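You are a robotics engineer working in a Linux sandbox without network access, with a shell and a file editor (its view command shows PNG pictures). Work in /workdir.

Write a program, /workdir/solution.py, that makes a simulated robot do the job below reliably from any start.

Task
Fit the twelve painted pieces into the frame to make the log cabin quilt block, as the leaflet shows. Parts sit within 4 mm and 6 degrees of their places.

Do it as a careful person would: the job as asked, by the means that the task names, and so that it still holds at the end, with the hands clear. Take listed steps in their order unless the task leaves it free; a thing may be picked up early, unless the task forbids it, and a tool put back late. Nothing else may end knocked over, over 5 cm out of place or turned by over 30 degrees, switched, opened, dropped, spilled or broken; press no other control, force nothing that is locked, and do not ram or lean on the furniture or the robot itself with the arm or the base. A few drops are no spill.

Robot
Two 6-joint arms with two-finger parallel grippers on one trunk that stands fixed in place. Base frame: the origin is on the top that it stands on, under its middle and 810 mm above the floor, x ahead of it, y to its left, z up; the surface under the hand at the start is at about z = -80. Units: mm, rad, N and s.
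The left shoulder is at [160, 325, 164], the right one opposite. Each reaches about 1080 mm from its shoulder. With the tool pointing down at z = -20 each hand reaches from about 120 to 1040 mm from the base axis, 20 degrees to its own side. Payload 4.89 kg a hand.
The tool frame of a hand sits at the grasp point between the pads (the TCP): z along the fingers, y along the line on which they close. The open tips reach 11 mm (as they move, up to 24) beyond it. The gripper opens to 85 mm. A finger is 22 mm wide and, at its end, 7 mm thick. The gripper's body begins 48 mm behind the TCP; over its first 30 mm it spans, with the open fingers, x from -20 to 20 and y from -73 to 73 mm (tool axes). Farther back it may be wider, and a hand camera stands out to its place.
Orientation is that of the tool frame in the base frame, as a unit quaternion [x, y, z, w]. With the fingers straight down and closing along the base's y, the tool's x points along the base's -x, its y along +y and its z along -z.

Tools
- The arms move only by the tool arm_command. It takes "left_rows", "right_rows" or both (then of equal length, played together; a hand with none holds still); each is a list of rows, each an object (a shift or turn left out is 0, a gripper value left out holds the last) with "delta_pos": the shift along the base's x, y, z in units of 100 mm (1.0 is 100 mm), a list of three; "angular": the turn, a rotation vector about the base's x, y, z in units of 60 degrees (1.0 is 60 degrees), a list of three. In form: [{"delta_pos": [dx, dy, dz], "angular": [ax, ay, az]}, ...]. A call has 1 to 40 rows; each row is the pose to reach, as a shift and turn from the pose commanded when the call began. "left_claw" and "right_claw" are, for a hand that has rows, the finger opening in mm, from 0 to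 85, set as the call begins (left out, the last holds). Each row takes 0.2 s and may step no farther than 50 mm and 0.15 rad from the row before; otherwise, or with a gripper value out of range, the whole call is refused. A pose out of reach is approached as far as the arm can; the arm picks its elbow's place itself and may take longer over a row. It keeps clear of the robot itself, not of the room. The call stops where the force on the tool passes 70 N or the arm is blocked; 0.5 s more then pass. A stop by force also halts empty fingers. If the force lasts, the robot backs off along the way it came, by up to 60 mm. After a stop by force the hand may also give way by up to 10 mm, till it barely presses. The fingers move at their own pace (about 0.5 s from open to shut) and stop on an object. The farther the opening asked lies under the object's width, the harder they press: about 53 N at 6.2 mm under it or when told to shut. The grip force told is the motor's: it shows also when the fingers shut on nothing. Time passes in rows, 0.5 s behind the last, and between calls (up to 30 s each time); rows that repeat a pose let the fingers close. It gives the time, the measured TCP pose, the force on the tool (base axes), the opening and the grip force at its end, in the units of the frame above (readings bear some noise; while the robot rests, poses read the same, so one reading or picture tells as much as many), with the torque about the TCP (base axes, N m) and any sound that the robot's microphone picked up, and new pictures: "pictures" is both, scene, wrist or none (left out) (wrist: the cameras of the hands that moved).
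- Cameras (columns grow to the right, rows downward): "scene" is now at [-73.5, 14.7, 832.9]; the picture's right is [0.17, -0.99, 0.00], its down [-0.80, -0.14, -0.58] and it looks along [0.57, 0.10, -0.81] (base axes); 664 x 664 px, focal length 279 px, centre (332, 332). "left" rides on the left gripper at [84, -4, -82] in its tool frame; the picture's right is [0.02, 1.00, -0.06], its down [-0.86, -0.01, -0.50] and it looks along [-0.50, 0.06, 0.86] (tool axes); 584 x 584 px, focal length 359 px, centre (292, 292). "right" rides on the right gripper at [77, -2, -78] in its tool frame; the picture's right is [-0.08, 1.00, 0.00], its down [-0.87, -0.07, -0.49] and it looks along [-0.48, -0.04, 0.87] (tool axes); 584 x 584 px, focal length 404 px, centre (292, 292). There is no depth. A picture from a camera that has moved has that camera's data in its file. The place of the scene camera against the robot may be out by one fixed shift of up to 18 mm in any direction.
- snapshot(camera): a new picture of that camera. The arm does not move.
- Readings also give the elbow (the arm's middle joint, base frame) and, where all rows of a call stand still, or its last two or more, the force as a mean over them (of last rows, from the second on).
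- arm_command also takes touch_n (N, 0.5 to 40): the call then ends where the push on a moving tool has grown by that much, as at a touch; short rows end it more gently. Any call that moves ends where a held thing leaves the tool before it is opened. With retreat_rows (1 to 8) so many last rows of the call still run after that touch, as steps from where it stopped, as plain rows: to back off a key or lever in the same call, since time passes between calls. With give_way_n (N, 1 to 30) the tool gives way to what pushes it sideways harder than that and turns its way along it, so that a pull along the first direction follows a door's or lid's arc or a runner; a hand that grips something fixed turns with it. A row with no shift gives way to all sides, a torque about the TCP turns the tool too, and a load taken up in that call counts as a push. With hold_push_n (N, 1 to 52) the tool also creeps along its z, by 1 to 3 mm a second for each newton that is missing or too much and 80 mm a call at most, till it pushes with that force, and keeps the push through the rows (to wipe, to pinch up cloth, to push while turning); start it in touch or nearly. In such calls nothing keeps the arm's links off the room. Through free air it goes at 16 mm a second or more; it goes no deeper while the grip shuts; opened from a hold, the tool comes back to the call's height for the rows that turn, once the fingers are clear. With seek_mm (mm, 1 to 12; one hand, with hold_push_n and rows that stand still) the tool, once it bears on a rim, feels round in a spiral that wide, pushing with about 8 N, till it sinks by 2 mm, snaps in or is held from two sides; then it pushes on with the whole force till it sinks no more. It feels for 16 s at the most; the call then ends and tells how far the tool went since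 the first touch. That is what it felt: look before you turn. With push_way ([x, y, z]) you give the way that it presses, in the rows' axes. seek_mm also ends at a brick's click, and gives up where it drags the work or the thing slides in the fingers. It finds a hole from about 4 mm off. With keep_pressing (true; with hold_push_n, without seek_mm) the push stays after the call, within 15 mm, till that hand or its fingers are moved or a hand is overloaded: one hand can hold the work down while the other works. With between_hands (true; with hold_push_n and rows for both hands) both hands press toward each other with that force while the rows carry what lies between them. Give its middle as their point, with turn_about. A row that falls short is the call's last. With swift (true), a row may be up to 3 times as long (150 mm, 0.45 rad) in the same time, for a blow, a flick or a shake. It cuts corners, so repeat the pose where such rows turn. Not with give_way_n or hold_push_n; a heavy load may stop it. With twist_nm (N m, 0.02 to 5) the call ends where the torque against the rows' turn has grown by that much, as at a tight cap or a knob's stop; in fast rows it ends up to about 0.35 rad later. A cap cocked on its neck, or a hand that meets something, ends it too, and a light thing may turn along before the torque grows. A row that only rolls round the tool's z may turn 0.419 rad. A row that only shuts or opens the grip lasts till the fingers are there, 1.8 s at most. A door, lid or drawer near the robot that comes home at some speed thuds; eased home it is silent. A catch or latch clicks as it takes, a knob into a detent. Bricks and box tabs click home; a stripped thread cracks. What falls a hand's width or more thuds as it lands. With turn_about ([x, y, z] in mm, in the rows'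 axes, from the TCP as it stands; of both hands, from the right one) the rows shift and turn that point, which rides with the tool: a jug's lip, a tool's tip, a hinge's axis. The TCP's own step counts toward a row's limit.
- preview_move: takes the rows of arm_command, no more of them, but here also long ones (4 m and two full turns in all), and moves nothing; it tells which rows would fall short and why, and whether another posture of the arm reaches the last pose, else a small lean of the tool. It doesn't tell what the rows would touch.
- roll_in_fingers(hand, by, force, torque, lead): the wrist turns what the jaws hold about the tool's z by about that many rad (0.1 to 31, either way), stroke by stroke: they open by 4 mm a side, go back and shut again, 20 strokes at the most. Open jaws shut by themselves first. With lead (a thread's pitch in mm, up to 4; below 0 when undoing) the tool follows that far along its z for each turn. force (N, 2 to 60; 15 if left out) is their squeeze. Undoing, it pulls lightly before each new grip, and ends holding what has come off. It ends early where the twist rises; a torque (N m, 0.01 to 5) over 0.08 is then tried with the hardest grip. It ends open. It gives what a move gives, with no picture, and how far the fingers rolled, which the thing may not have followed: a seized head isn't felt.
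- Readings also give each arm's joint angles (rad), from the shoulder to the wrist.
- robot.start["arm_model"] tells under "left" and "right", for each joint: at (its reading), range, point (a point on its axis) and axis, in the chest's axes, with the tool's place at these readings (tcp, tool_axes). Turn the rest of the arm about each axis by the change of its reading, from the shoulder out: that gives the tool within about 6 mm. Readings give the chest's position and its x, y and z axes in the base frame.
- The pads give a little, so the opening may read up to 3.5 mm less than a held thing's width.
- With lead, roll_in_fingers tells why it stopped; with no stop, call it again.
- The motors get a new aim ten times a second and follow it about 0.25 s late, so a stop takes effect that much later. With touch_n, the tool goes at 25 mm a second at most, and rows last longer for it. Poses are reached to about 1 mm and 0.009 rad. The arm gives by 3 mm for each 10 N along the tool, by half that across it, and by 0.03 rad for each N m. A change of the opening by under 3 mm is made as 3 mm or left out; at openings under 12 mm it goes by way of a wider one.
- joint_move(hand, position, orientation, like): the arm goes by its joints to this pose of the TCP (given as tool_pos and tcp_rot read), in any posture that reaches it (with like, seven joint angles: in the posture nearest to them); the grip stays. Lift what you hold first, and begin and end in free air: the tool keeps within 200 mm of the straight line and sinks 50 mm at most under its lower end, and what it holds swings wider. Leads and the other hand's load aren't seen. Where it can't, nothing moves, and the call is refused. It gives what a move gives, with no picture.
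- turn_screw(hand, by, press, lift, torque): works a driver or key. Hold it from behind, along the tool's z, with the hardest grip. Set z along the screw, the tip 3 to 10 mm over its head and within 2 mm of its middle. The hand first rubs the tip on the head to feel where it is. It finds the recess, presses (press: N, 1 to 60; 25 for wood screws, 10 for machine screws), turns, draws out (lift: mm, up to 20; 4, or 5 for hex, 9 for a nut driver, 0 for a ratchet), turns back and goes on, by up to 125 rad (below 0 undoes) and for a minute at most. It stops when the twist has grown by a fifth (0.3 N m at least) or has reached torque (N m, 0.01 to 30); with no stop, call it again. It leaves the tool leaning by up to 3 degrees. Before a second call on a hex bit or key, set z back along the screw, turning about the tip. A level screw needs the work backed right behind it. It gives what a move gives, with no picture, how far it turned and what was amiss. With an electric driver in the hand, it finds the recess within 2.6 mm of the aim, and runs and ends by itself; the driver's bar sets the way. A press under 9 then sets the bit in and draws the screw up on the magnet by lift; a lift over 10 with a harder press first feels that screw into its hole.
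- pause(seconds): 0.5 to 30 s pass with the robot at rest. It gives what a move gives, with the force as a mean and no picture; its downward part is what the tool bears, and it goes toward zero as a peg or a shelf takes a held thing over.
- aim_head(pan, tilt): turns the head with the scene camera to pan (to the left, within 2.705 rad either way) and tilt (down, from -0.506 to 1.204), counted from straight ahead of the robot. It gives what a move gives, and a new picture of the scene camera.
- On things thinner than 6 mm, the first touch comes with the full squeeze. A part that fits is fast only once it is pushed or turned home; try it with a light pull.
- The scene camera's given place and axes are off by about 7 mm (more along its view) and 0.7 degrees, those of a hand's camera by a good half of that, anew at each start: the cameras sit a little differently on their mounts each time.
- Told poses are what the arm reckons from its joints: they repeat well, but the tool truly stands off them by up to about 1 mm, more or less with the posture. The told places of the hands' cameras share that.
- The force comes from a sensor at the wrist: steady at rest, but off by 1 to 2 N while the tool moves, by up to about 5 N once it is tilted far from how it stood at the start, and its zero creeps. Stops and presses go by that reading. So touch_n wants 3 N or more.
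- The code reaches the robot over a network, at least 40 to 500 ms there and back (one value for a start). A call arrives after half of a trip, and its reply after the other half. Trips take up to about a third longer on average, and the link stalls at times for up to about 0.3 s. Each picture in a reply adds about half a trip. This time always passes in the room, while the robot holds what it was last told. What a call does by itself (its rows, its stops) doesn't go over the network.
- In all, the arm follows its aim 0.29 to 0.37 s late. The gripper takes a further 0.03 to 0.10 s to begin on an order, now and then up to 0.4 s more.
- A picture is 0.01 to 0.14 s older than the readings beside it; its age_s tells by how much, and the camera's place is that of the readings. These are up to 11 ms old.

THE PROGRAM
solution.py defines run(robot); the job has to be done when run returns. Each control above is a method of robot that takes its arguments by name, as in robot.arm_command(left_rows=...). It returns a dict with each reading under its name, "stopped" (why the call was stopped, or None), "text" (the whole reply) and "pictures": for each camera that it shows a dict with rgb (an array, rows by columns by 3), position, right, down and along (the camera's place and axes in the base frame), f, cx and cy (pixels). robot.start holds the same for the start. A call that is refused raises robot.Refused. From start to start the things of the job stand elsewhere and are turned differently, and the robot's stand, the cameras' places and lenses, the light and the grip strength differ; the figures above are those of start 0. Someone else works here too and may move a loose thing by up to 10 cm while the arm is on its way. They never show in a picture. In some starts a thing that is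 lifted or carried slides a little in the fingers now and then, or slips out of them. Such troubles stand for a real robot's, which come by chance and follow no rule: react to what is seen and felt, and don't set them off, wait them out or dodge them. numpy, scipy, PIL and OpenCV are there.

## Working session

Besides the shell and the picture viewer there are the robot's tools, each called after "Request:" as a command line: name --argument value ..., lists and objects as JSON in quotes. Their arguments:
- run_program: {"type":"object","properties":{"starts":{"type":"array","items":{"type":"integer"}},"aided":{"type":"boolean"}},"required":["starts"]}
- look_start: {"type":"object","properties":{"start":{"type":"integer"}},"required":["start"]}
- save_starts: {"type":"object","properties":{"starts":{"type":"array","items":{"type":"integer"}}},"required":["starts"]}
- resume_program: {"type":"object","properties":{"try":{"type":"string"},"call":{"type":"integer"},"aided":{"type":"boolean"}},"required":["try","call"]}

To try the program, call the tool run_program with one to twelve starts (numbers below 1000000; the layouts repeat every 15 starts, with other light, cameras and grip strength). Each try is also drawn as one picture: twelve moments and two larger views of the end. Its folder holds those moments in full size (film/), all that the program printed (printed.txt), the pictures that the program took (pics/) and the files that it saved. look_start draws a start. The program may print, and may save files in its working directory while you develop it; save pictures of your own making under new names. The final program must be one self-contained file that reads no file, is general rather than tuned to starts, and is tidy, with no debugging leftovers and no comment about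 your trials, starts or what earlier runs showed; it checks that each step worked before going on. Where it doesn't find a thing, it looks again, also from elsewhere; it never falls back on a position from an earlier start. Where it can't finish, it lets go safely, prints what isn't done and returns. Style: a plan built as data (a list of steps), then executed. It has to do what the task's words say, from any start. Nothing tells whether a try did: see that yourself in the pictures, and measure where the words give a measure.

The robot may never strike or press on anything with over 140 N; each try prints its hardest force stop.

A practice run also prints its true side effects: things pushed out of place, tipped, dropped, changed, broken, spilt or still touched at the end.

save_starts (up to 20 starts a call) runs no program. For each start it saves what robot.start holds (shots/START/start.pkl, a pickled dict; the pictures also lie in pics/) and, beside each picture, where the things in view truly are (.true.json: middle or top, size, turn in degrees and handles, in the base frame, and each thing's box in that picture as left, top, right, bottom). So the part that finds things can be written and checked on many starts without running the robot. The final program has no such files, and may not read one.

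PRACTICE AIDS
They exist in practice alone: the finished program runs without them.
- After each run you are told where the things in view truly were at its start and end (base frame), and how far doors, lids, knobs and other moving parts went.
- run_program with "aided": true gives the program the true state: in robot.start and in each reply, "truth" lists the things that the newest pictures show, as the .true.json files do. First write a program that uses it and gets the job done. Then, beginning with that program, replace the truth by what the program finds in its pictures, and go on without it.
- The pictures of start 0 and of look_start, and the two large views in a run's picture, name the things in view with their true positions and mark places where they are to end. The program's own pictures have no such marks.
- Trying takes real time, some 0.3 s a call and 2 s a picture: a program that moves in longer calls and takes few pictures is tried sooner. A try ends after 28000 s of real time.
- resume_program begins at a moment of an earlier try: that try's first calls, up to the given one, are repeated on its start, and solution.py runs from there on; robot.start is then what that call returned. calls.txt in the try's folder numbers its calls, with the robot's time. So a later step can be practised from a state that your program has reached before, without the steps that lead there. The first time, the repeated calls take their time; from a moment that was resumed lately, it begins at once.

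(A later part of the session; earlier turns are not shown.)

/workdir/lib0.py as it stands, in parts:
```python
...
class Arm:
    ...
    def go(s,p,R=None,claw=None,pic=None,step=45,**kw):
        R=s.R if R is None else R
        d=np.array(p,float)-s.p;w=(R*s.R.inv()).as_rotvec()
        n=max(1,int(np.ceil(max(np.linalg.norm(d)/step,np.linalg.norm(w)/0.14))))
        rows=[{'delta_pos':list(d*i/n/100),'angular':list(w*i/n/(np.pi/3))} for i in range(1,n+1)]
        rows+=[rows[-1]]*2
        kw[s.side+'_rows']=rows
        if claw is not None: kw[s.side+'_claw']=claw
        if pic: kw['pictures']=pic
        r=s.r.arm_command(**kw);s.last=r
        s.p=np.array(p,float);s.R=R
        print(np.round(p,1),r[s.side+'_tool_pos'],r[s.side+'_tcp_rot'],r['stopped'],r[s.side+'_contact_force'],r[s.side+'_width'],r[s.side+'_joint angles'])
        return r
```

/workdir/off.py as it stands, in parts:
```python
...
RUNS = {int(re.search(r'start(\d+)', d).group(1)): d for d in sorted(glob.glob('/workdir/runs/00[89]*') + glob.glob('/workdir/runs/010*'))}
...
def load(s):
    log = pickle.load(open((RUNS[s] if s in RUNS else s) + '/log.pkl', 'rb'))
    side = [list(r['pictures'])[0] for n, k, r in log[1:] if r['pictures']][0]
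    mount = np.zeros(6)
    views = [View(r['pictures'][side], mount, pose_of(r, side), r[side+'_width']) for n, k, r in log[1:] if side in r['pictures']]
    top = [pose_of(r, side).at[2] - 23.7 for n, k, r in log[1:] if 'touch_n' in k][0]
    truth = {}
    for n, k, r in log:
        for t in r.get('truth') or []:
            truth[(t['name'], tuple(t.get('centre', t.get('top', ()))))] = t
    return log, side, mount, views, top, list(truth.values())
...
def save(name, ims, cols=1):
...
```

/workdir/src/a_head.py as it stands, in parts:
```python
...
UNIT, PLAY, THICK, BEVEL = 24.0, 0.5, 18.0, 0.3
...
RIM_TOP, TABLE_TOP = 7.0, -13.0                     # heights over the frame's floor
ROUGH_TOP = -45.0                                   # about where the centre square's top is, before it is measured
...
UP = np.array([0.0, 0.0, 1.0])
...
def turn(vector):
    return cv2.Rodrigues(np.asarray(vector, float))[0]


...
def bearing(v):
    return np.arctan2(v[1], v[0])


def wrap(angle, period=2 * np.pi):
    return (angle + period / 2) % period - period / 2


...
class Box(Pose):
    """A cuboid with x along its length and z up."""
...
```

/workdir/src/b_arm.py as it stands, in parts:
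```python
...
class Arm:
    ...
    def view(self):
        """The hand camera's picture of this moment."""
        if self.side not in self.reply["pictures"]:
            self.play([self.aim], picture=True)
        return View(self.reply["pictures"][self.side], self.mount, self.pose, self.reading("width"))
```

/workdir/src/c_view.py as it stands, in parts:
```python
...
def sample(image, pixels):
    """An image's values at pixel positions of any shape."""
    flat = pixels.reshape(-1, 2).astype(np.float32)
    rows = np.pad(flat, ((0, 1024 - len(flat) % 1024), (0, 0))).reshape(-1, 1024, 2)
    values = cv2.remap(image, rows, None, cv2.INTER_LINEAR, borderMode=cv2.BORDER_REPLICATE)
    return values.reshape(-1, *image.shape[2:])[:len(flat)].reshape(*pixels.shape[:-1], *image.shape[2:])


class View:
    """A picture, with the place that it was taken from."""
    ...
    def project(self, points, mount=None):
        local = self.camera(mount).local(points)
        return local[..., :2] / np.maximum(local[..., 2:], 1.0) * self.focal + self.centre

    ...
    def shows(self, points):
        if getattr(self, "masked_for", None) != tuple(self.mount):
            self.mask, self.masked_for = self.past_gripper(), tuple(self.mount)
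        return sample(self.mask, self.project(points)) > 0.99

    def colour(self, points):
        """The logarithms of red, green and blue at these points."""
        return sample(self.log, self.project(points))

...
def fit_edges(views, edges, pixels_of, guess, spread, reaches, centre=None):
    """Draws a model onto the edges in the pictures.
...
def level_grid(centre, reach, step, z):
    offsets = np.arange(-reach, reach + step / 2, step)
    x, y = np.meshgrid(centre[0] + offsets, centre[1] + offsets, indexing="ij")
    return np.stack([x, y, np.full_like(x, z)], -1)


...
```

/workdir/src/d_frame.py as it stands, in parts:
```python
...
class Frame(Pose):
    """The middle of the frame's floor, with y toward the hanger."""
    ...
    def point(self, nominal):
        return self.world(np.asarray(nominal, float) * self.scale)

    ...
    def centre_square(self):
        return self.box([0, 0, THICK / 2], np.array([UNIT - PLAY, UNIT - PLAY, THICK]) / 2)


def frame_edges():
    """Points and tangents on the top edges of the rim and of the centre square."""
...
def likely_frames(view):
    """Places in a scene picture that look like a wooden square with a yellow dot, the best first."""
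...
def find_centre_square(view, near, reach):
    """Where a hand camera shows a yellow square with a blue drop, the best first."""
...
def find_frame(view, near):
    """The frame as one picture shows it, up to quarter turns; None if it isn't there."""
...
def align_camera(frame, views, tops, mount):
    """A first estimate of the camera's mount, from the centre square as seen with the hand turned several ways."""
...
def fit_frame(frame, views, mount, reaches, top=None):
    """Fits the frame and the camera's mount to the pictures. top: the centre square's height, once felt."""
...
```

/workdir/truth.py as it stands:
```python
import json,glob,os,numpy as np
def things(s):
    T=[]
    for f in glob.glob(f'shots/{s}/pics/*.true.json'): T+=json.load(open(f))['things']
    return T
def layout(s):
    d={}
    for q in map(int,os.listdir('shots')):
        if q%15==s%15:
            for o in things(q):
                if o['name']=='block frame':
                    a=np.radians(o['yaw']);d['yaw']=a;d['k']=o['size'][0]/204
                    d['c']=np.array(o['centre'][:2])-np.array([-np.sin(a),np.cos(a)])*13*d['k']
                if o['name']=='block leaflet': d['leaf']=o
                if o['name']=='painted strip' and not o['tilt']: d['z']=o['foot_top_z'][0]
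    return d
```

View /workdir/v/a.png

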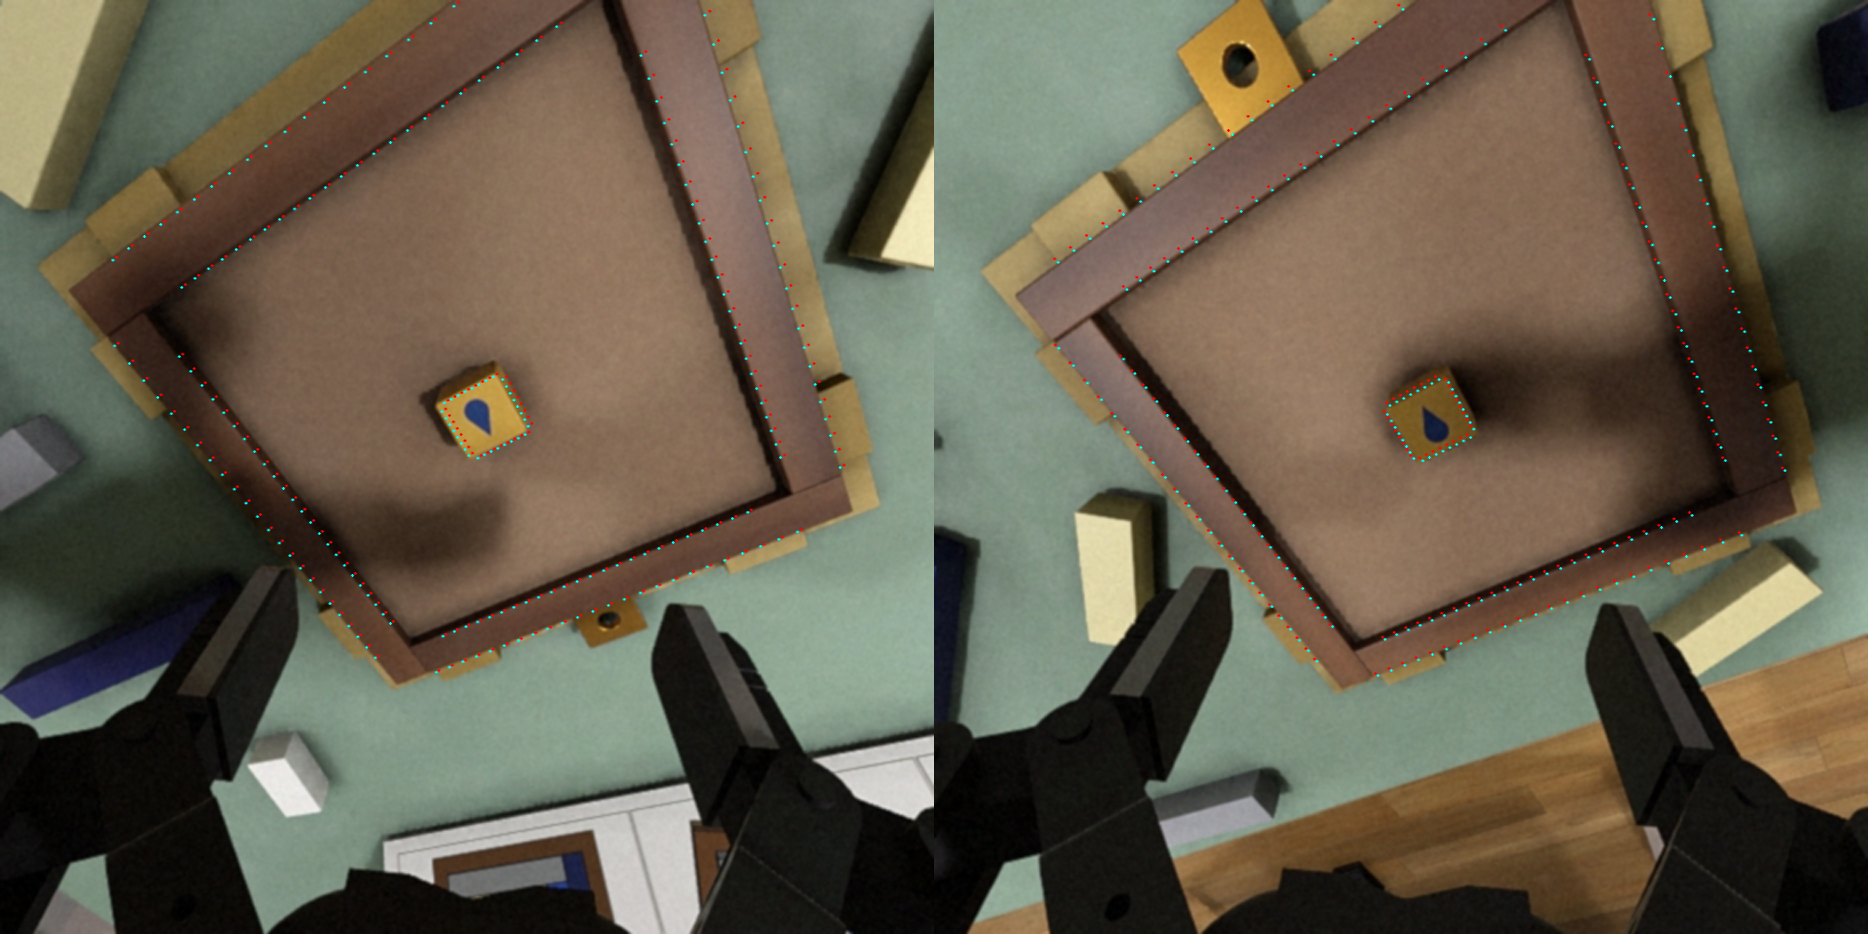

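```bash
cd /workdir && cat > t6.py <<'EOF'
from off import *
def base_fit(s):
    log, side, mount, V, top, truth = load(s)
    near = likely_frames(View(log[0][2]['pictures']['scene']))[0]; near[2] = ROUGH_TOP
    frame = find_frame(V[0], near)
    tops = [find_centre_square(v, frame.centre_square.top, 60)[0] for v in V[:3]]
    frame = align_camera(frame, V[:3], tops, mount)
    frame, sh = fit_frame(frame, V[:3], mount, [6,5,4,3,2])
    frame, sh = fit_frame(frame, V[:7], mount, [5,4,3,2])
    frame, sh = fit_frame(frame, V, mount, [5,4,3,2], top)
    return log, side, mount, V, top, truth, frame
if __name__=='__main__':
  for s in map(int,sys.argv[1:]):
    log, side, mount, V, top, truth, frame = base_fit(s)
    P,T = frame_edges()
    print(s, frame.at, frame.scale, mount*[1,1,1,1e3,1e3,1e3])
    R=[(k,r) for n,k,r in log[1:] if r['pictures']]
    for v,(k,r) in zip(V,R):
        def fr(x): return Frame(frame.at+x[:3], turn(x[3]*UP)@frame.axes, frame.scale)
        def edges(x,view):
            t=fr(x); sh=view.shows(t.point(P)); return P[sh], t.point(P[sh]), T[sh]@t.axes.T
        x,sh=fit_edges([v],edges,lambda x,v,k:v.project(fr(x).point(k)),np.zeros(4),[3,3,3,.02],[6,5,4,3,2,1.5])
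        print('  ',x*[1,1,1,1e3],round(sh,2),len(edges(x,v)[0]), r['pictures'][side].get('age_s'), len(k[side+'_rows']), r['time_s'], np.array(r[side+'_joint angles']))
EOF
python3 t6.py 16 6 17 20
```

```text
16 [751.49 475.87 -65.53] 0.9848000027940349 [ -0.68   1.45  -3.53   2.03   7.18 -10.42]
   [ 0.84 -0.12 -1.22 -0.09] 0.9 224 0.053 7 8.5 [-0.34  0.27  0.    1.46  1.73  1.57 -0.22]
   [ 0.95  1.01 -0.32 -1.99] 0.97 224 0.042 14 12.8 [-0.34  0.47  0.    1.28  1.75  1.57 -1.78]
   [ 0.75 -0.99  0.02  2.07] 0.95 224 0.032 5 19.4 [-0.24  0.52  0.    1.4   1.92  1.57  1.45]
   [ 0.29  0.15 -0.03  0.29] 0.98 189 0.054 10 22.3 [-0.5  -0.07  0.    1.97  1.9   1.57  0.23]
   [-0.24 -0.1   0.83 -0.08] 0.93 189 0.028 9 24.9 [-0.17 -0.05  0.    1.95  1.89  1.57 -0.35]
   [ 0.42 -0.22  0.12 -2.36] 0.93 126 0.048 13 28.3 [-0.16  1.05  0.    0.29  1.34  1.57 -0.34]
   [ 0.61 -0.11  0.84 -0.22] 0.94 125 0.054 7 30.5 [-0.33  1.01  0.    0.37  1.38  1.57  0.09]
   [-1.04  0.48  0.59  0.26] 0.88 214 0.023 16 34.6 [-0.24  0.67  0.    1.52  2.19  1.58 -1.68]
   [-0.37 -0.24  0.16  0.19] 0.9 215 0.036 5 41.2 [-0.31  0.67  0.    1.52  2.19  1.56  1.39]
   [-0.56 -0.72  1.14  3.47] 0.99 169 0.051 9 49.9 [-0.31  0.13  0.    2.05  2.17  1.58  1.38]
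   [0.28 0.29 1.27 1.87] 0.94 161 0.051 5 56.4 [-0.1   0.54  0.    1.3   1.84  1.57 -1.55]
   [-0.02 -0.15 -1.43 -1.85] 0.99 120 0.025 9 59.0 [-0.25  1.14  0.    0.38  1.52  1.57 -1.13]
6 [ 739.83 -249.15  -64.7 ] 0.9277660424057479 [-2.11 -2.43 -2.03  1.04  2.64  1.4 ]
   [ 0.08 -0.18 -0.54 -1.29] 0.9 224 0.043 11 9.5 [ 0.05  0.3   0.    1.42  1.72  1.57 -0.21]
   [-0.59 -0.21 -0.62  1.73] 0.93 224 0.046 14 14.0 [0.13 0.5  0.   1.23 1.72 1.57 1.43]
   [ 0.02 -0.01  1.01 -0.25] 0.92 224 0.017 5 21.1 [ 0.03  0.55  0.    1.36  1.91  1.57 -1.81]
   [-0.44  0.14 -0.52 -6.55] 0.97 180 0.021 10 24.3 [ 0.09 -0.06  0.    1.94  1.89  1.57 -0.77]
   [ 0.68  0.5  -0.56 -1.74] 0.92 186 0.031 9 27.3 [-0.23 -0.06  0.    1.94  1.89  1.57 -0.19]
   [0.04 0.11 0.9  0.95] 0.92 78 0.039 13 31.0 [0.01 1.09 0.   0.21 1.3  1.57 0.04]
   [ 0.06 -0.29  0.01  0.72] 0.91 77 0.027 7 33.6 [ 0.18  1.07  0.    0.26  1.32  1.57 -0.39]
   [ 0.09  0.   -0.07  0.01] 0.98 203 0.027 16 38.0 [0.02 0.67 0.   1.49 2.16 1.57 1.33]
   [-0.02 -0.03  0.02  0.55] 0.98 202 0.019 5 45.1 [ 0.09  0.67  0.    1.5   2.18  1.57 -1.75]
   [ 0.33  0.66 -0.45 -0.22] 0.98 92 0.033 9 55.3 [-0.05  0.13  0.    2.02  2.15  1.57 -1.89]
   [-0.12 -0.07  0.59 -0.05] 0.94 142 0.048 5 62.5 [-0.11  0.55  0.    1.28  1.83  1.57  1.19]
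   [-0.04 -0.18 -0.4   0.31] 0.94 71 0.048 9 65.4 [0.11 1.2  0.   0.24 1.44 1.57 0.84]
17 [ 666.1  -217.3   -64.03] 1.0682182710102757 [-3.65 -2.03 -7.24 -6.61  8.43  2.92]
   [-0.03 -0.17  0.22 -0.32] 0.98 224 0.017 10 8.6 [ 0.1   0.12  0.    1.65  1.76  1.57 -0.24]
   [ 0.36 -0.32 -0.36 -0.01] 0.96 224 0.029 14 12.8 [0.19 0.35 0.   1.45 1.8  1.57 1.42]
   [-0.05 -0.38  0.06 -0.02] 0.98 224 0.029 5 19.6 [ 0.08  0.4   0.    1.58  1.99  1.57 -1.83]
   [ 0.45  0.08 -0.27  1.07] 0.97 155 0.029 10 22.5 [ 0.15 -0.21  0.    2.09  1.87  1.57 -0.8 ]
   [-0.05 -0.16 -0.21 -1.84] 0.93 180 0.016 9 25.2 [-0.23 -0.21  0.    2.08  1.87  1.57 -0.27]
   [ 0.14 -0.13  0.14 -1.91] 0.92 76 0.023 13 28.7 [0.07 0.78 0.   0.8  1.58 1.57 0.03]
   [ 0.14  0.17  0.3  -0.27] 0.91 79 0.03 7 31.1 [ 0.25  0.77  0.    0.81  1.59  1.57 -0.39]
   [-0.17  0.56  0.43 -0.45] 0.94 158 0.039 16 35.2 [0.07 0.56 0.   1.71 2.27 1.57 1.3 ]
   [-0.19  0.48 -0.27  0.08] 0.99 165 0.039 5 42.0 [ 0.15  0.56  0.    1.71  2.27  1.57 -1.76]
   [ 0.37 -0.18 -0.04  0.19] 0.98 83 0.043 9 51.0 [-0.02 -0.02  0.    2.19  2.18  1.57 -1.93]
   [-0.01  0.06 -0.08 -0.6 ] 0.96 137 0.032 5 57.7 [-0.07  0.41  0.    1.5   1.9   1.57  1.16]
   [ 0.13  0.2   0.21 -1.49] 0.92 61 0.03 9 60.4 [0.17 0.91 0.   0.81 1.71 1.57 0.84]
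20 [ 783.32 -261.55  -61.51] 1.0558793330759608 [ -7.42   2.55 -10.4    2.88  -1.83  -2.08]
   [ 0.13 -0.89 -0.73 -1.54] 0.81 224 0.02 9 9.0 [ 0.    0.39  0.    1.3   1.69  1.57 -0.2 ]
   [ 0.31 -0.11 -0.82  0.25] 0.95 224 0.022 14 13.5 [0.11 0.61 0.   1.06 1.67 1.57 1.48]
   [-0.01 -0.32  0.59  0.87] 0.85 224 0.045 5 20.4 [ 0.02  0.64  0.    1.21  1.84  1.57 -1.75]
   [-0.21 -0.    0.31 -2.37] 0.94 187 0.019 10 23.5 [ 0.09  0.05  0.    1.85  1.91  1.57 -0.72]
   [-0.01 -0.15  0.12 -0.11] 0.99 188 0.033 9 26.4 [-0.21  0.04  0.    1.86  1.9   1.57 -0.12]
   [ 0.24 -0.37 -0.46  0.21] 0.79 85 0.023 12 29.8 [-0.03  0.83  0.    0.79  1.79  1.54  0.07]
   [ 0.23 -1.12 -1.35  0.6 ] 0.76 85 0.027 7 32.3 [ 0.13  0.83  0.    0.79  1.79  1.54 -0.38]
   [ 0.07  0.07  0.1  -0.01] 0.92 185 0.019 17 36.8 [0.   0.76 0.   1.35 2.1  1.57 1.37]
   [-0.03  0.02  0.02  0.84] 0.97 185 0.022 5 43.7 [ 0.07  0.76  0.    1.35  2.1   1.57 -1.71]
   [ 0.41  0.68 -1.02  0.65] 0.94 145 0.04 9 53.0 [-0.05  0.22  0.    1.92  2.13  1.57 -1.82]
   [-0.06 -0.47 -0.11 -0.57] 0.86 150 0.03 5 60.0 [-0.12  0.64  0.    1.14  1.78  1.57  1.24]
   [-0.03  0.29  0.67  1.25] 0.76 84 0.024 8 62.6 [0.07 1.02 0.   0.65 1.85 1.55 0.87]
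```

```bash
cd /workdir && cat > t7.py <<'EOF'
from t6 import *
import truth as TR
out={}
ims=[];ims2=[]
for s in RUNS:
    log, side, mount, V, top, truth, frame = base_fit(s)
    L=TR.layout(s)
    q=round(wrap(L['yaw']-bearing(frame.axes[:,0]))/(np.pi/2))
    frame=replace(frame,axes=turn(UP*q*np.pi/2)@frame.axes)
    out[s]=(frame.at,frame.axes,frame.scale,mount.copy())
    g=level_grid([0,0],15,0.15,THICK).transpose(1,0,2)[::-1]
    ims.append(np.mean([sample(v.rgb,v.project(frame.point(g))) for v in V[7:9]],0)*1.3)
    g=level_grid([0,115],25,0.25,-5).transpose(1,0,2)[::-1]
    ims2.append(np.mean([sample(v.rgb,v.project(frame.point(g))) for v in V[1:3]],0)*1.3)
pickle.dump(out,open('fits.pkl','wb'))
save('a',ims+[ims[0]*0]+ims2,8)
EOF
python3 t7.py; cat >> off.py <<'EOF'
def fitted(s):
    log, side, mount, V, top, truth = load(s)
    at, axes, k, m = pickle.load(open('/workdir/fits.pkl', 'rb'))[s]
    mount[:] = m
    return log, side, mount, V, truth, Frame(at, axes, k)
EOF
```

```text
Traceback (most recent call last):
  File "/workdir/t7.py", line 8, in <module>
    q=round(wrap(L['yaw']-bearing(frame.axes[:,0]))/(np.pi/2))
                 ~^^^^^^^
KeyError: 'yaw'
```

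View /workdir/v/a.png

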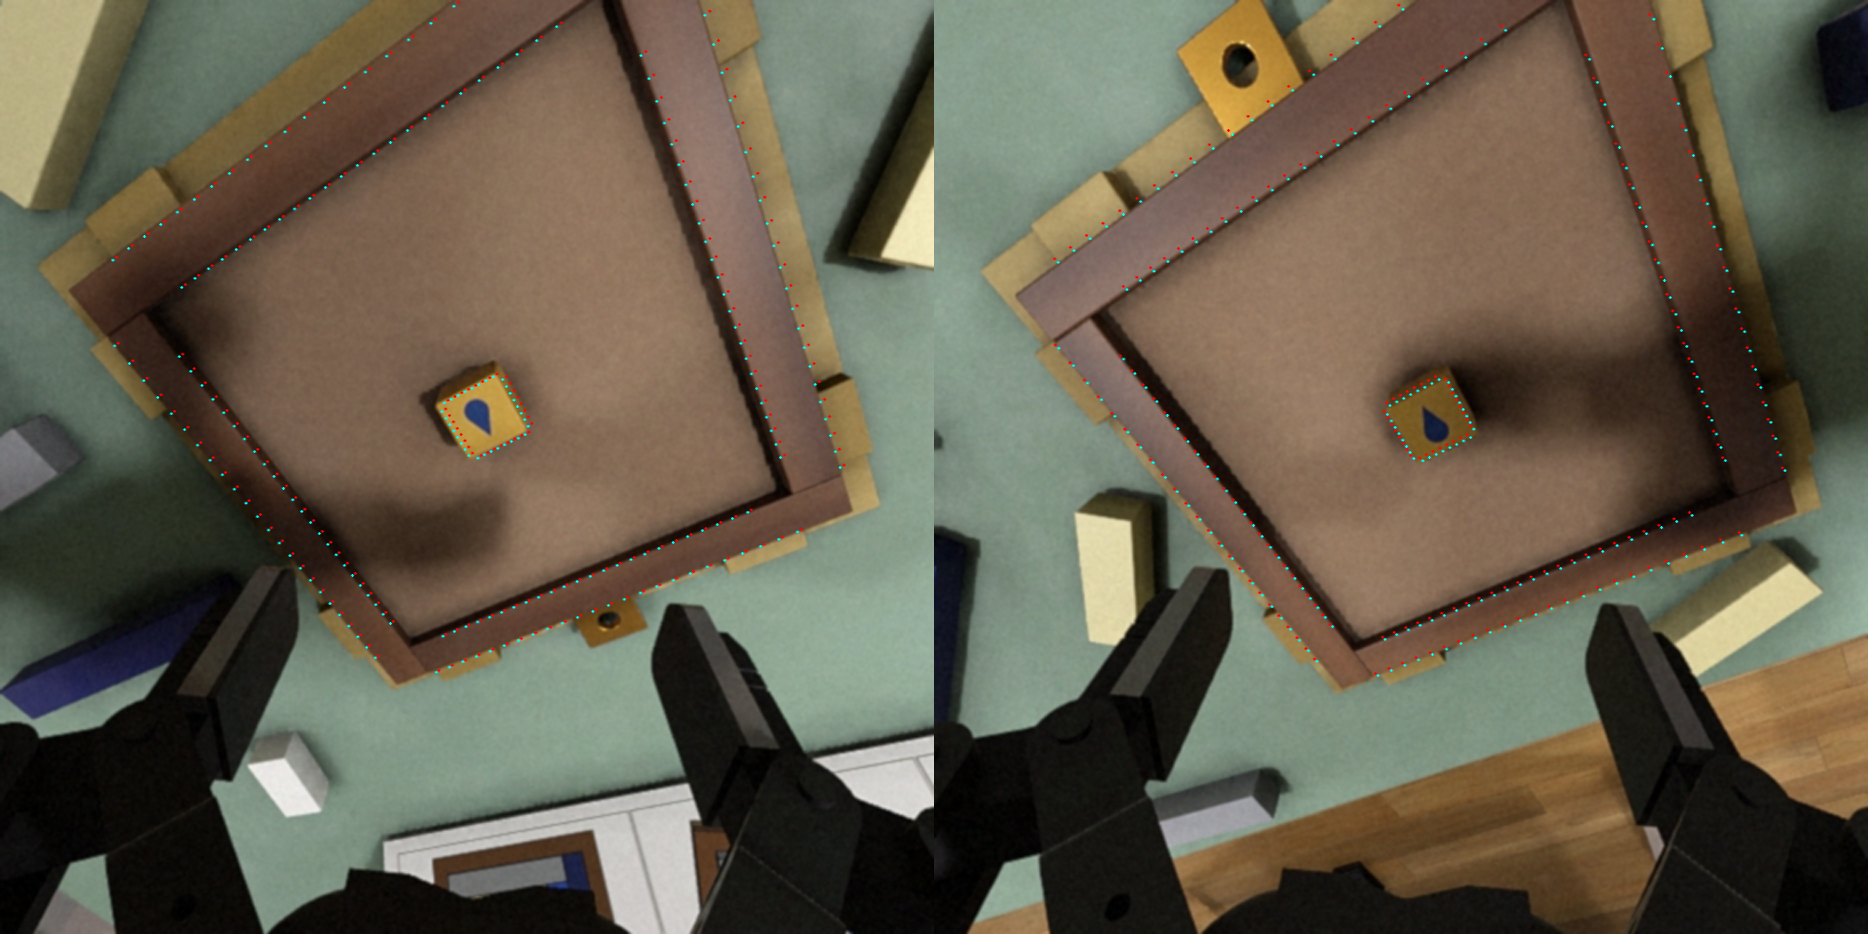

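```bash
cd /workdir && python3 - <<'EOF'
import re
s=open('t7.py').read()
s=s.replace("L=TR.layout(s)","L={'yaw':np.radians([t for t in truth if t['name']=='block frame'][0]['yaw'])}")
open('t7.py','w').write(s)
EOF
python3 t7.py; python3 -c "
from off import *
log, side, mount, V, truth, frame = fitted(20)
for t in truth: print(t)
"
```

```text
{'name': 'painted square', 'centre': [618.0, -107.0, -66.0], 'size': [25.0, 25.0, 19.0], 'yaw': 114.0, 'tilt': 0, 'foot_top_z': [-76.0, -57.0]}
{'name': 'painted strip', 'centre': [598.0, -178.0, -66.0], 'size': [50.0, 25.0, 19.0], 'yaw': -21.0, 'tilt': 0, 'foot_top_z': [-76.0, -57.0]}
{'name': 'painted strip', 'centre': [707.0, -85.0, -66.0], 'size': [50.0, 25.0, 19.0], 'yaw': -132.0, 'tilt': 0, 'foot_top_z': [-76.0, -57.0]}
{'name': 'painted strip', 'centre': [420.0, -198.0, -66.0], 'size': [75.0, 25.0, 19.0], 'yaw': 171.0, 'tilt': 0, 'foot_top_z': [-76.0, -57.0]}
{'name': 'painted strip', 'centre': [964.0, -343.0, -66.0], 'size': [75.0, 25.0, 19.0], 'yaw': 37.0, 'tilt': 0, 'foot_top_z': [-76.0, -57.0]}
{'name': 'painted strip', 'centre': [848.0, -454.0, -66.0], 'size': [101.0, 25.0, 19.0], 'yaw': 178.0, 'tilt': 0, 'foot_top_z': [-76.0, -57.0]}
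{'name': 'painted strip', 'centre': [491.0, -322.0, -66.0], 'size': [101.0, 25.0, 19.0], 'yaw': -171.0, 'tilt': 0, 'foot_top_z': [-76.0, -57.0]}
{'name': 'painted strip', 'centre': [967.0, -409.0, -66.0], 'size': [126.0, 25.0, 19.0], 'yaw': 178.0, 'tilt': 0, 'foot_top_z': [-76.0, -57.0]}
{'name': 'painted strip', 'centre': [1020.0, -218.0, -66.0], 'size': [126.0, 25.0, 19.0], 'yaw': -140.0, 'tilt': 0, 'foot_top_z': [-76.0, -57.0]}
{'name': 'painted strip', 'centre': [463.0, -124.0, -66.0], 'size': [151.0, 25.0, 19.0], 'yaw': 18.0, 'tilt': 0, 'foot_top_z': [-76.0, -57.0]}
{'name': 'painted strip', 'centre': [578.0, -260.0, -66.0], 'size': [151.0, 25.0, 19.0], 'yaw': -172.0, 'tilt': 0, 'foot_top_z': [-76.0, -57.0]}
{'name': 'painted strip', 'centre': [939.0, -179.0, -64.0], 'size': [176.0, 25.0, 19.0], 'yaw': -89.0, 'tilt': 90, 'foot_top_z': [-76.0, -51.0]}
{'name': 'block leaflet', 'centre': [674.0, -592.0, 50.0], 'size': [399.0, 183.0, 252.0], 'yaw': 178.0, 'tilt': 0, 'foot_top_z': [-76.0, 176.0]}
{'name': 'block frame', 'centre': [782.0, -276.0, -58.0], 'size': [215.0, 242.0, 28.0], 'yaw': 175.0, 'tilt': 0, 'foot_top_z': [-72.0, -43.0]}
{'name': 'knob spacer', 'centre': [1252.0, -232.0, -71.0], 'size': [21.0, 21.0, 9.0], 'yaw': -5.0, 'tilt': 0, 'foot_top_z': [-76.0, -67.0]}
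{'name': 'knob spacer', 'centre': [1307.0, -237.0, -71.0], 'size': [21.0, 21.0, 9.0], 'yaw': -5.0, 'tilt': 0, 'foot_top_z': [-76.0, -67.0]}
{'name': 'hoop weight', 'centre': [1312.0, -182.0, -69.0], 'size': [17.0, 17.0, 14.0], 'yaw': -5.0, 'tilt': 0, 'foot_top_z': [-76.0, -62.0]}
```

View /workdir/v/a.png

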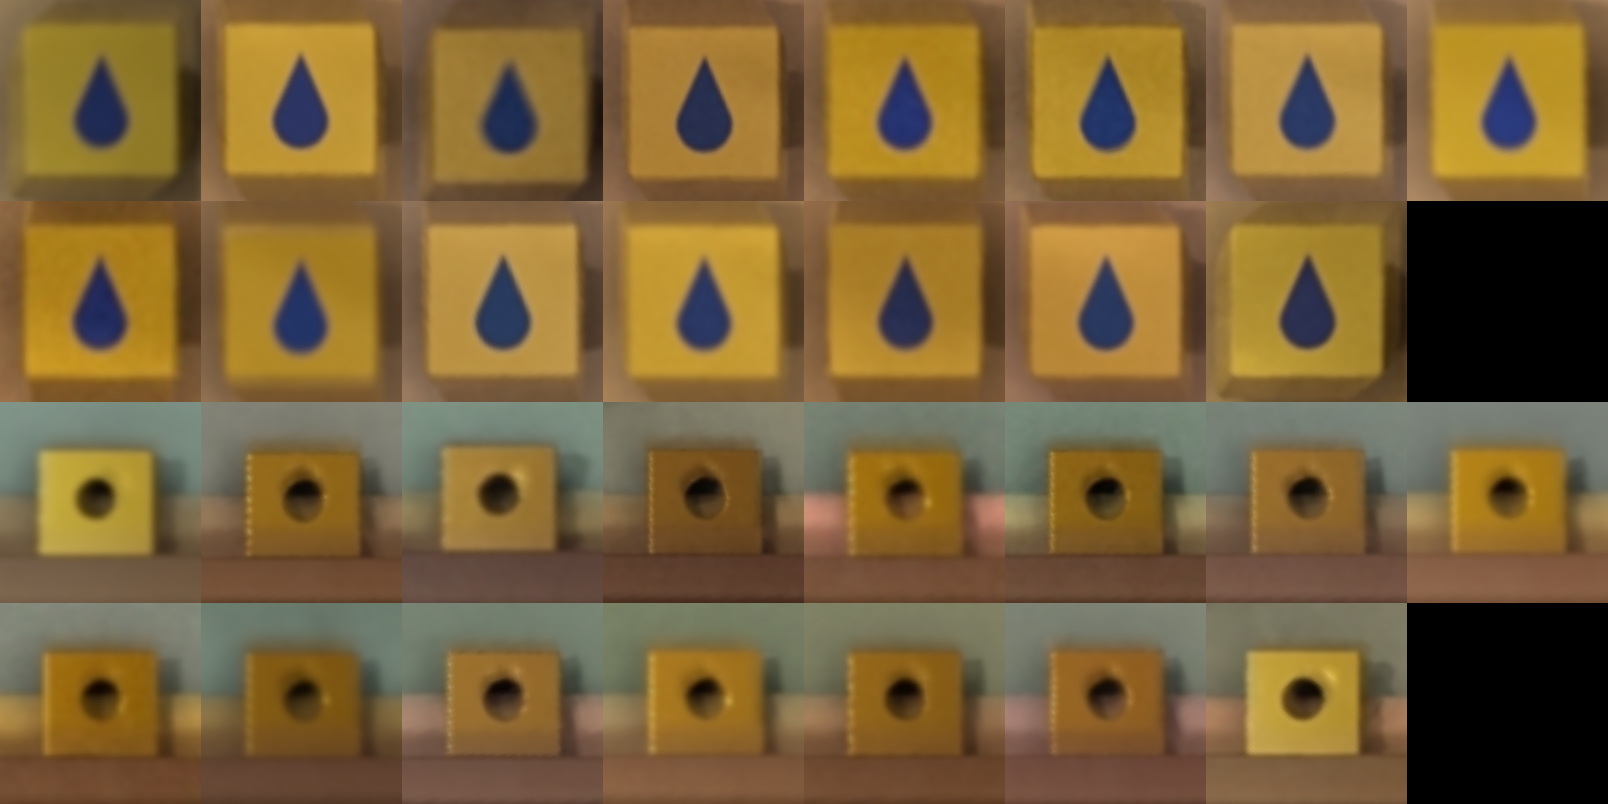

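```bash
cd /workdir && cat >> off.py <<'EOF'
def true_boxes(truth, k):
    """truth boxes with piece index (by length, order within the same length is by list order and not known)"""
    out = []
    for t in truth:
        if t['name'].startswith('painted'):
            n = round(t['size'][0] / k / 24)
            half = np.array([24 * n - .5, 23.5, 18]) * k / 2
            if 60 < t['tilt'] < 120: half = half[[0, 2, 1]]
            out.append((n, Box(np.array(t['centre']), turn(UP * np.radians(t['yaw'])), half), t['tilt']))
    return out
EOF
cat > t8.py <<'EOF'
from off import *
G=np.array([-.5,1,-.5]);B=np.array([-1,0,1.]);Lm=np.ones(3)/3
ims=[]
for s in RUNS:
    log, side, mount, V, truth, frame = fitted(s)
    tb=true_boxes(truth,frame.scale)
    a=np.arange(200)*2*np.pi/200
    ringp=np.stack([np.cos(a),np.sin(a)],1); ringp/=np.abs(ringp).max(1,keepdims=True)
    P=frame.point(np.vstack([np.c_[ringp*r,np.full(200,TABLE_TOP)] for r in (125,140,155)]))
    T=[np.median(v.colour(P)[v.shows(P)],0) for v in V]
    res=[]
    for n,b,t in tb:
        c=[v.colour(b.top)-tc for v,tc in zip(V,T) if v.shows(b.top)]
        c=np.median(c,0); res.append((n,c@B,c@G,c@Lm))
    res.sort()
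    T=np.array(T)
    print(s,len(tb),'tab G %.2f±%.3f B %.2f±%.3f'%((T@G).mean(),(T@G).std(),(T@B).mean(),(T@B).std()),' '.join('%d:%.2f,%.2f,%.1f'%r for r in res).replace('0.','.'))
    v=V[3]
    d=cv2.GaussianBlur(v.log,(0,0),1.0)-T[3]
    ims.append(cv2.resize(np.stack([128-d@G*600,128+d@Lm*60,128+d@B*300],-1),(390,390),interpolation=cv2.INTER_AREA))
save('a',ims,5)
EOF
python3 t8.py
```

```text
Traceback (most recent call last):
  File "/workdir/t8.py", line 13, in <module>
    c=[v.colour(b.top)-tc for v,tc in zip(V,T) if v.shows(b.top)]
                                                  ~~~~~~~^^^^^^^
  File "/workdir/src/c_view.py", line 55, in shows
    return sample(self.mask, self.project(points)) > 0.99
           ~~~~~~^^^^^^^^^^^^^^^^^^^^^^^^^^^^^^^^^
  File "/workdir/src/c_view.py", line 8, in sample
    return values.reshape(-1, *image.shape[2:])[:len(flat)].reshape(*pixels.shape[:-1], *image.shape[2:])
           ~~~~~~~~~~~~~~~~~~~~~~~~~~~~~~~~~~~~~~~~~~~~~~~~~~~~~~~~^^^^^^^^^^^^^^^^^^^^^^^^^^^^^^^^^^^^^^
TypeError: reshape() takes exactly 1 argument (0 given)
```

View /workdir/v/a.png

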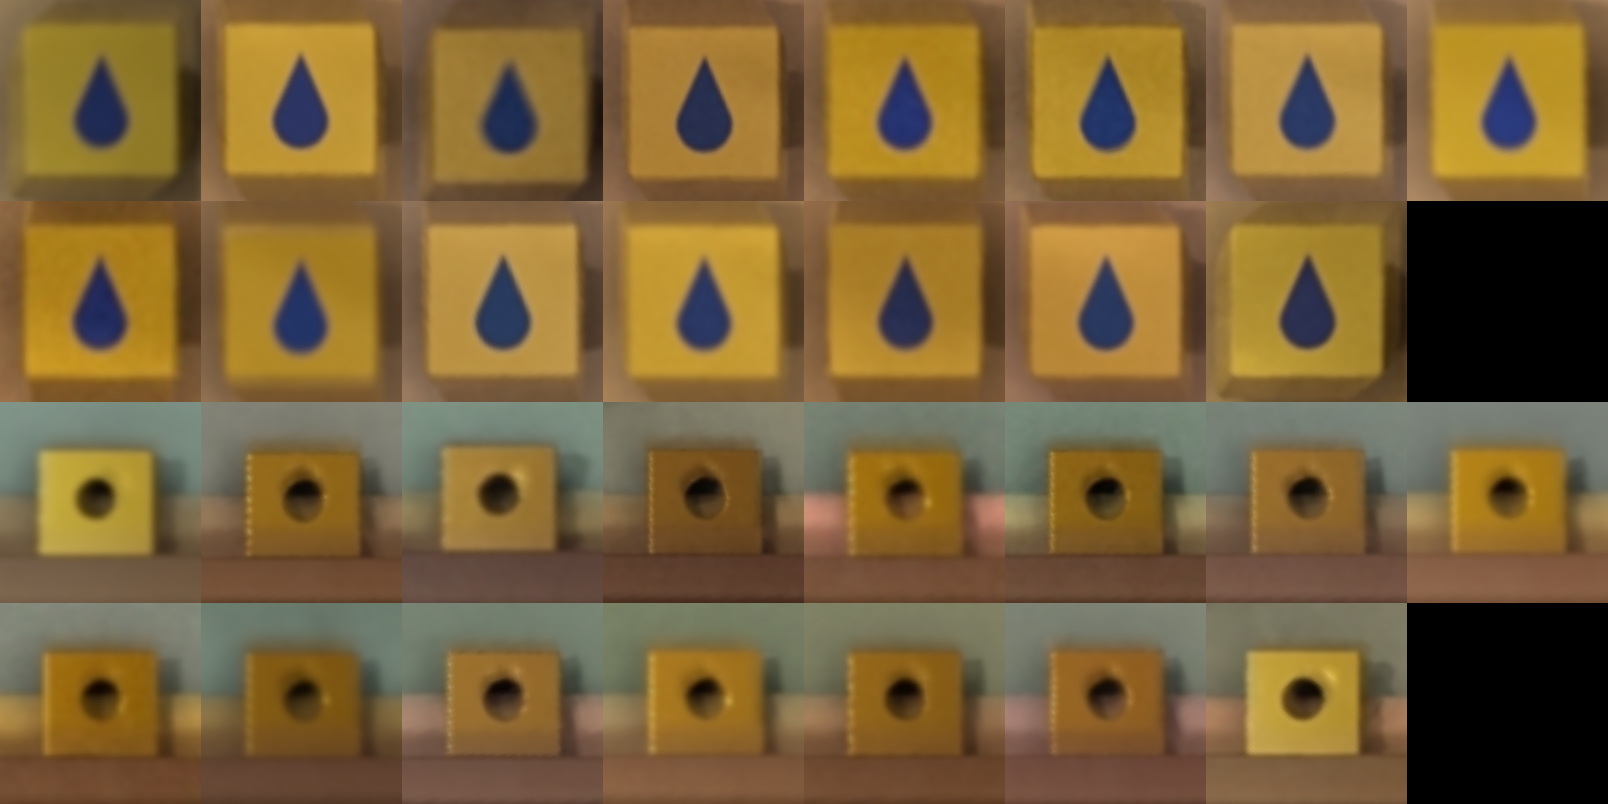

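```bash
cd /workdir && sed -i 's/\.reshape(\*pixels.shape\[:-1\], \*image.shape\[2:\])/.reshape(pixels.shape[:-1] + image.shape[2:])/' src/c_view.py && python3 t8.py
```

```text
0 12 tab G 0.10±0.005 B 0.03±0.006 1:-.05,-.09,.4 2:-.06,-.11,.2 2:.47,-.19,.2 3:-.26,-.03,.4 3:.51,-.18,.0 4:-.26,-.03,.4 4:.91,-.23,-.3 5:-.01,-.10,.1 5:.70,-.25,-.1 6:-.01,-.11,-.0 6:.64,-.32,-.8 7:.33,-.22,-.4
6 12 tab G 0.04±0.003 B -0.10±0.010 1:-.03,-.07,.3 2:-.02,-.07,.5 2:.44,-.17,.2 3:-.22,-.01,.3 3:.49,-.16,.2 4:-.23,-.01,.3 4:.76,-.22,-.2 5:.01,-.09,.1 5:.70,-.20,-.1 6:.02,-.08,.1 6:.54,-.28,-.7 7:.45,-.22,-.5
16 12 tab G 0.11±0.004 B 0.01±0.023 1:-.01,-.11,.3 2:-.03,-.10,.5 2:.51,-.25,.4 3:-.25,-.04,.4 3:.56,-.27,.2 4:-.29,-.02,.3 4:.99,-.40,-.3 5:.01,-.12,.2 5:.72,-.36,.0 6:.01,-.14,-.1 6:.64,-.42,-.7 7:.41,-.31,-.3
17 12 tab G 0.07±0.003 B -0.19±0.010 1:-.00,-.08,.4 2:-.01,-.08,.4 2:.44,-.17,.2 3:-.21,-.03,.3 3:.50,-.18,.1 4:-.21,-.02,.3 4:.86,-.23,-.3 5:.02,-.10,.0 5:.67,-.22,-.2 6:.04,-.10,.0 6:.48,-.24,-.6 7:.43,-.23,-.5
18 12 tab G 0.09±0.004 B -0.05±0.005 1:.01,-.13,.6 2:.01,-.13,.6 2:.47,-.23,.4 3:-.17,-.08,.6 3:.51,-.23,.4 4:-.17,-.08,.5 4:.80,-.32,-.0 5:.04,-.15,.3 5:.74,-.29,.1 6:.06,-.14,.2 6:.52,-.33,-.4 7:.48,-.30,-.3
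19 12 tab G 0.12±0.003 B -0.00±0.006 1:-.02,-.11,.4 2:-.03,-.12,.6 2:.49,-.18,.3 3:-.22,-.07,.5 3:.53,-.17,.4 4:-.21,-.07,.5 4:.86,-.22,-.0 5:.02,-.13,.3 5:.76,-.22,.0 6:.03,-.12,.2 6:.40,-.26,-.4 7:.39,-.24,-.3
20 12 tab G 0.06±0.008 B -0.01±0.023 1:-.04,-.07,.6 2:-.03,-.08,.6 2:.47,-.14,.3 3:-.22,-.05,.5 3:.45,-.13,.4 4:-.24,-.04,.5 4:.79,-.16,-.0 5:-.02,-.09,.3 5:.73,-.15,.0 6:.02,-.09,.3 6:.46,-.22,-.4 7:.52,-.21,-.4
22 12 tab G 0.05±0.004 B -0.02±0.011 1:-.01,-.08,.5 2:.00,-.08,.5 2:.49,-.15,.3 3:-.21,-.03,.4 3:.57,-.16,.2 4:-.23,-.02,.4 4:.92,-.18,-.1 5:.04,-.10,.2 5:.74,-.20,.0 6:.04,-.10,.2 6:.56,-.25,-.5 7:.48,-.22,-.3
23 12 tab G 0.07±0.003 B -0.09±0.010 1:-.01,-.12,.5 2:-.04,-.12,.5 2:.54,-.18,.2 3:-.28,-.08,.3 3:.50,-.17,.3 4:-.26,-.08,.4 4:1.00,-.14,-.2 5:-.01,-.15,.2 5:.81,-.19,-.1 6:.02,-.14,.2 6:.53,-.26,-.5 7:.39,-.23,-.4
24 12 tab G 0.11±0.005 B 0.01±0.007 1:-.04,-.09,.4 2:-.04,-.09,.4 2:.47,-.23,.1 3:-.24,-.02,.2 3:.45,-.23,.1 4:-.24,-.02,.2 4:.71,-.35,-.3 5:.00,-.11,.0 5:.66,-.32,-.2 6:.01,-.10,.1 6:.47,-.32,-.7 7:.37,-.28,-.5
25 12 tab G 0.10±0.002 B -0.05±0.005 1:-.03,-.08,.7 2:-.04,-.08,.5 2:.54,-.15,.3 3:-.27,-.02,.4 3:.52,-.15,.2 4:-.25,-.02,.4 4:.78,-.22,-.2 5:.00,-.09,.2 5:.80,-.24,-.1 6:.01,-.10,.1 6:.51,-.27,-.5 7:.52,-.24,-.5
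26 12 tab G 0.13±0.004 B -0.16±0.004 1:.03,-.11,.6 2:.01,-.11,.5 2:.60,-.23,.3 3:-.23,-.03,.5 3:.62,-.23,.3 4:-.24,-.03,.5 4:1.01,-.29,-.0 5:.05,-.13,.3 5:.90,-.32,.0 6:.05,-.13,.2 6:.64,-.36,-.6 7:.47,-.28,-.3
27 12 tab G 0.11±0.003 B -0.23±0.005 1:.01,-.11,.6 2:.02,-.13,.5 2:.54,-.21,.3 3:-.19,-.07,.4 3:.55,-.20,.2 4:-.19,-.07,.5 4:.89,-.27,-.1 5:.05,-.14,.3 5:.72,-.27,-.0 6:.04,-.14,.2 6:.51,-.28,-.5 7:.49,-.29,-.4
28 12 tab G 0.07±0.002 B -0.08±0.007 1:-.01,-.07,.3 2:-.02,-.08,.5 2:.51,-.17,.2 3:-.23,-.02,.4 3:.48,-.16,.2 4:-.23,-.02,.4 4:.84,-.24,-.2 5:.01,-.09,.2 5:.74,-.23,-.1 6:.01,-.09,.1 6:.45,-.24,-.6 7:.31,-.21,-.3
29 12 tab G 0.08±0.007 B -0.22±0.015 1:.01,-.05,.5 2:.01,-.08,.6 2:.53,-.13,.4 3:-.20,-.03,.6 3:.54,-.13,.3 4:-.18,-.05,.6 4:.89,-.15,-.0 5:.04,-.09,.4 5:.75,-.18,.2 6:.01,-.08,.1 6:.65,-.25,-.5 7:.65,-.25,-.4
```

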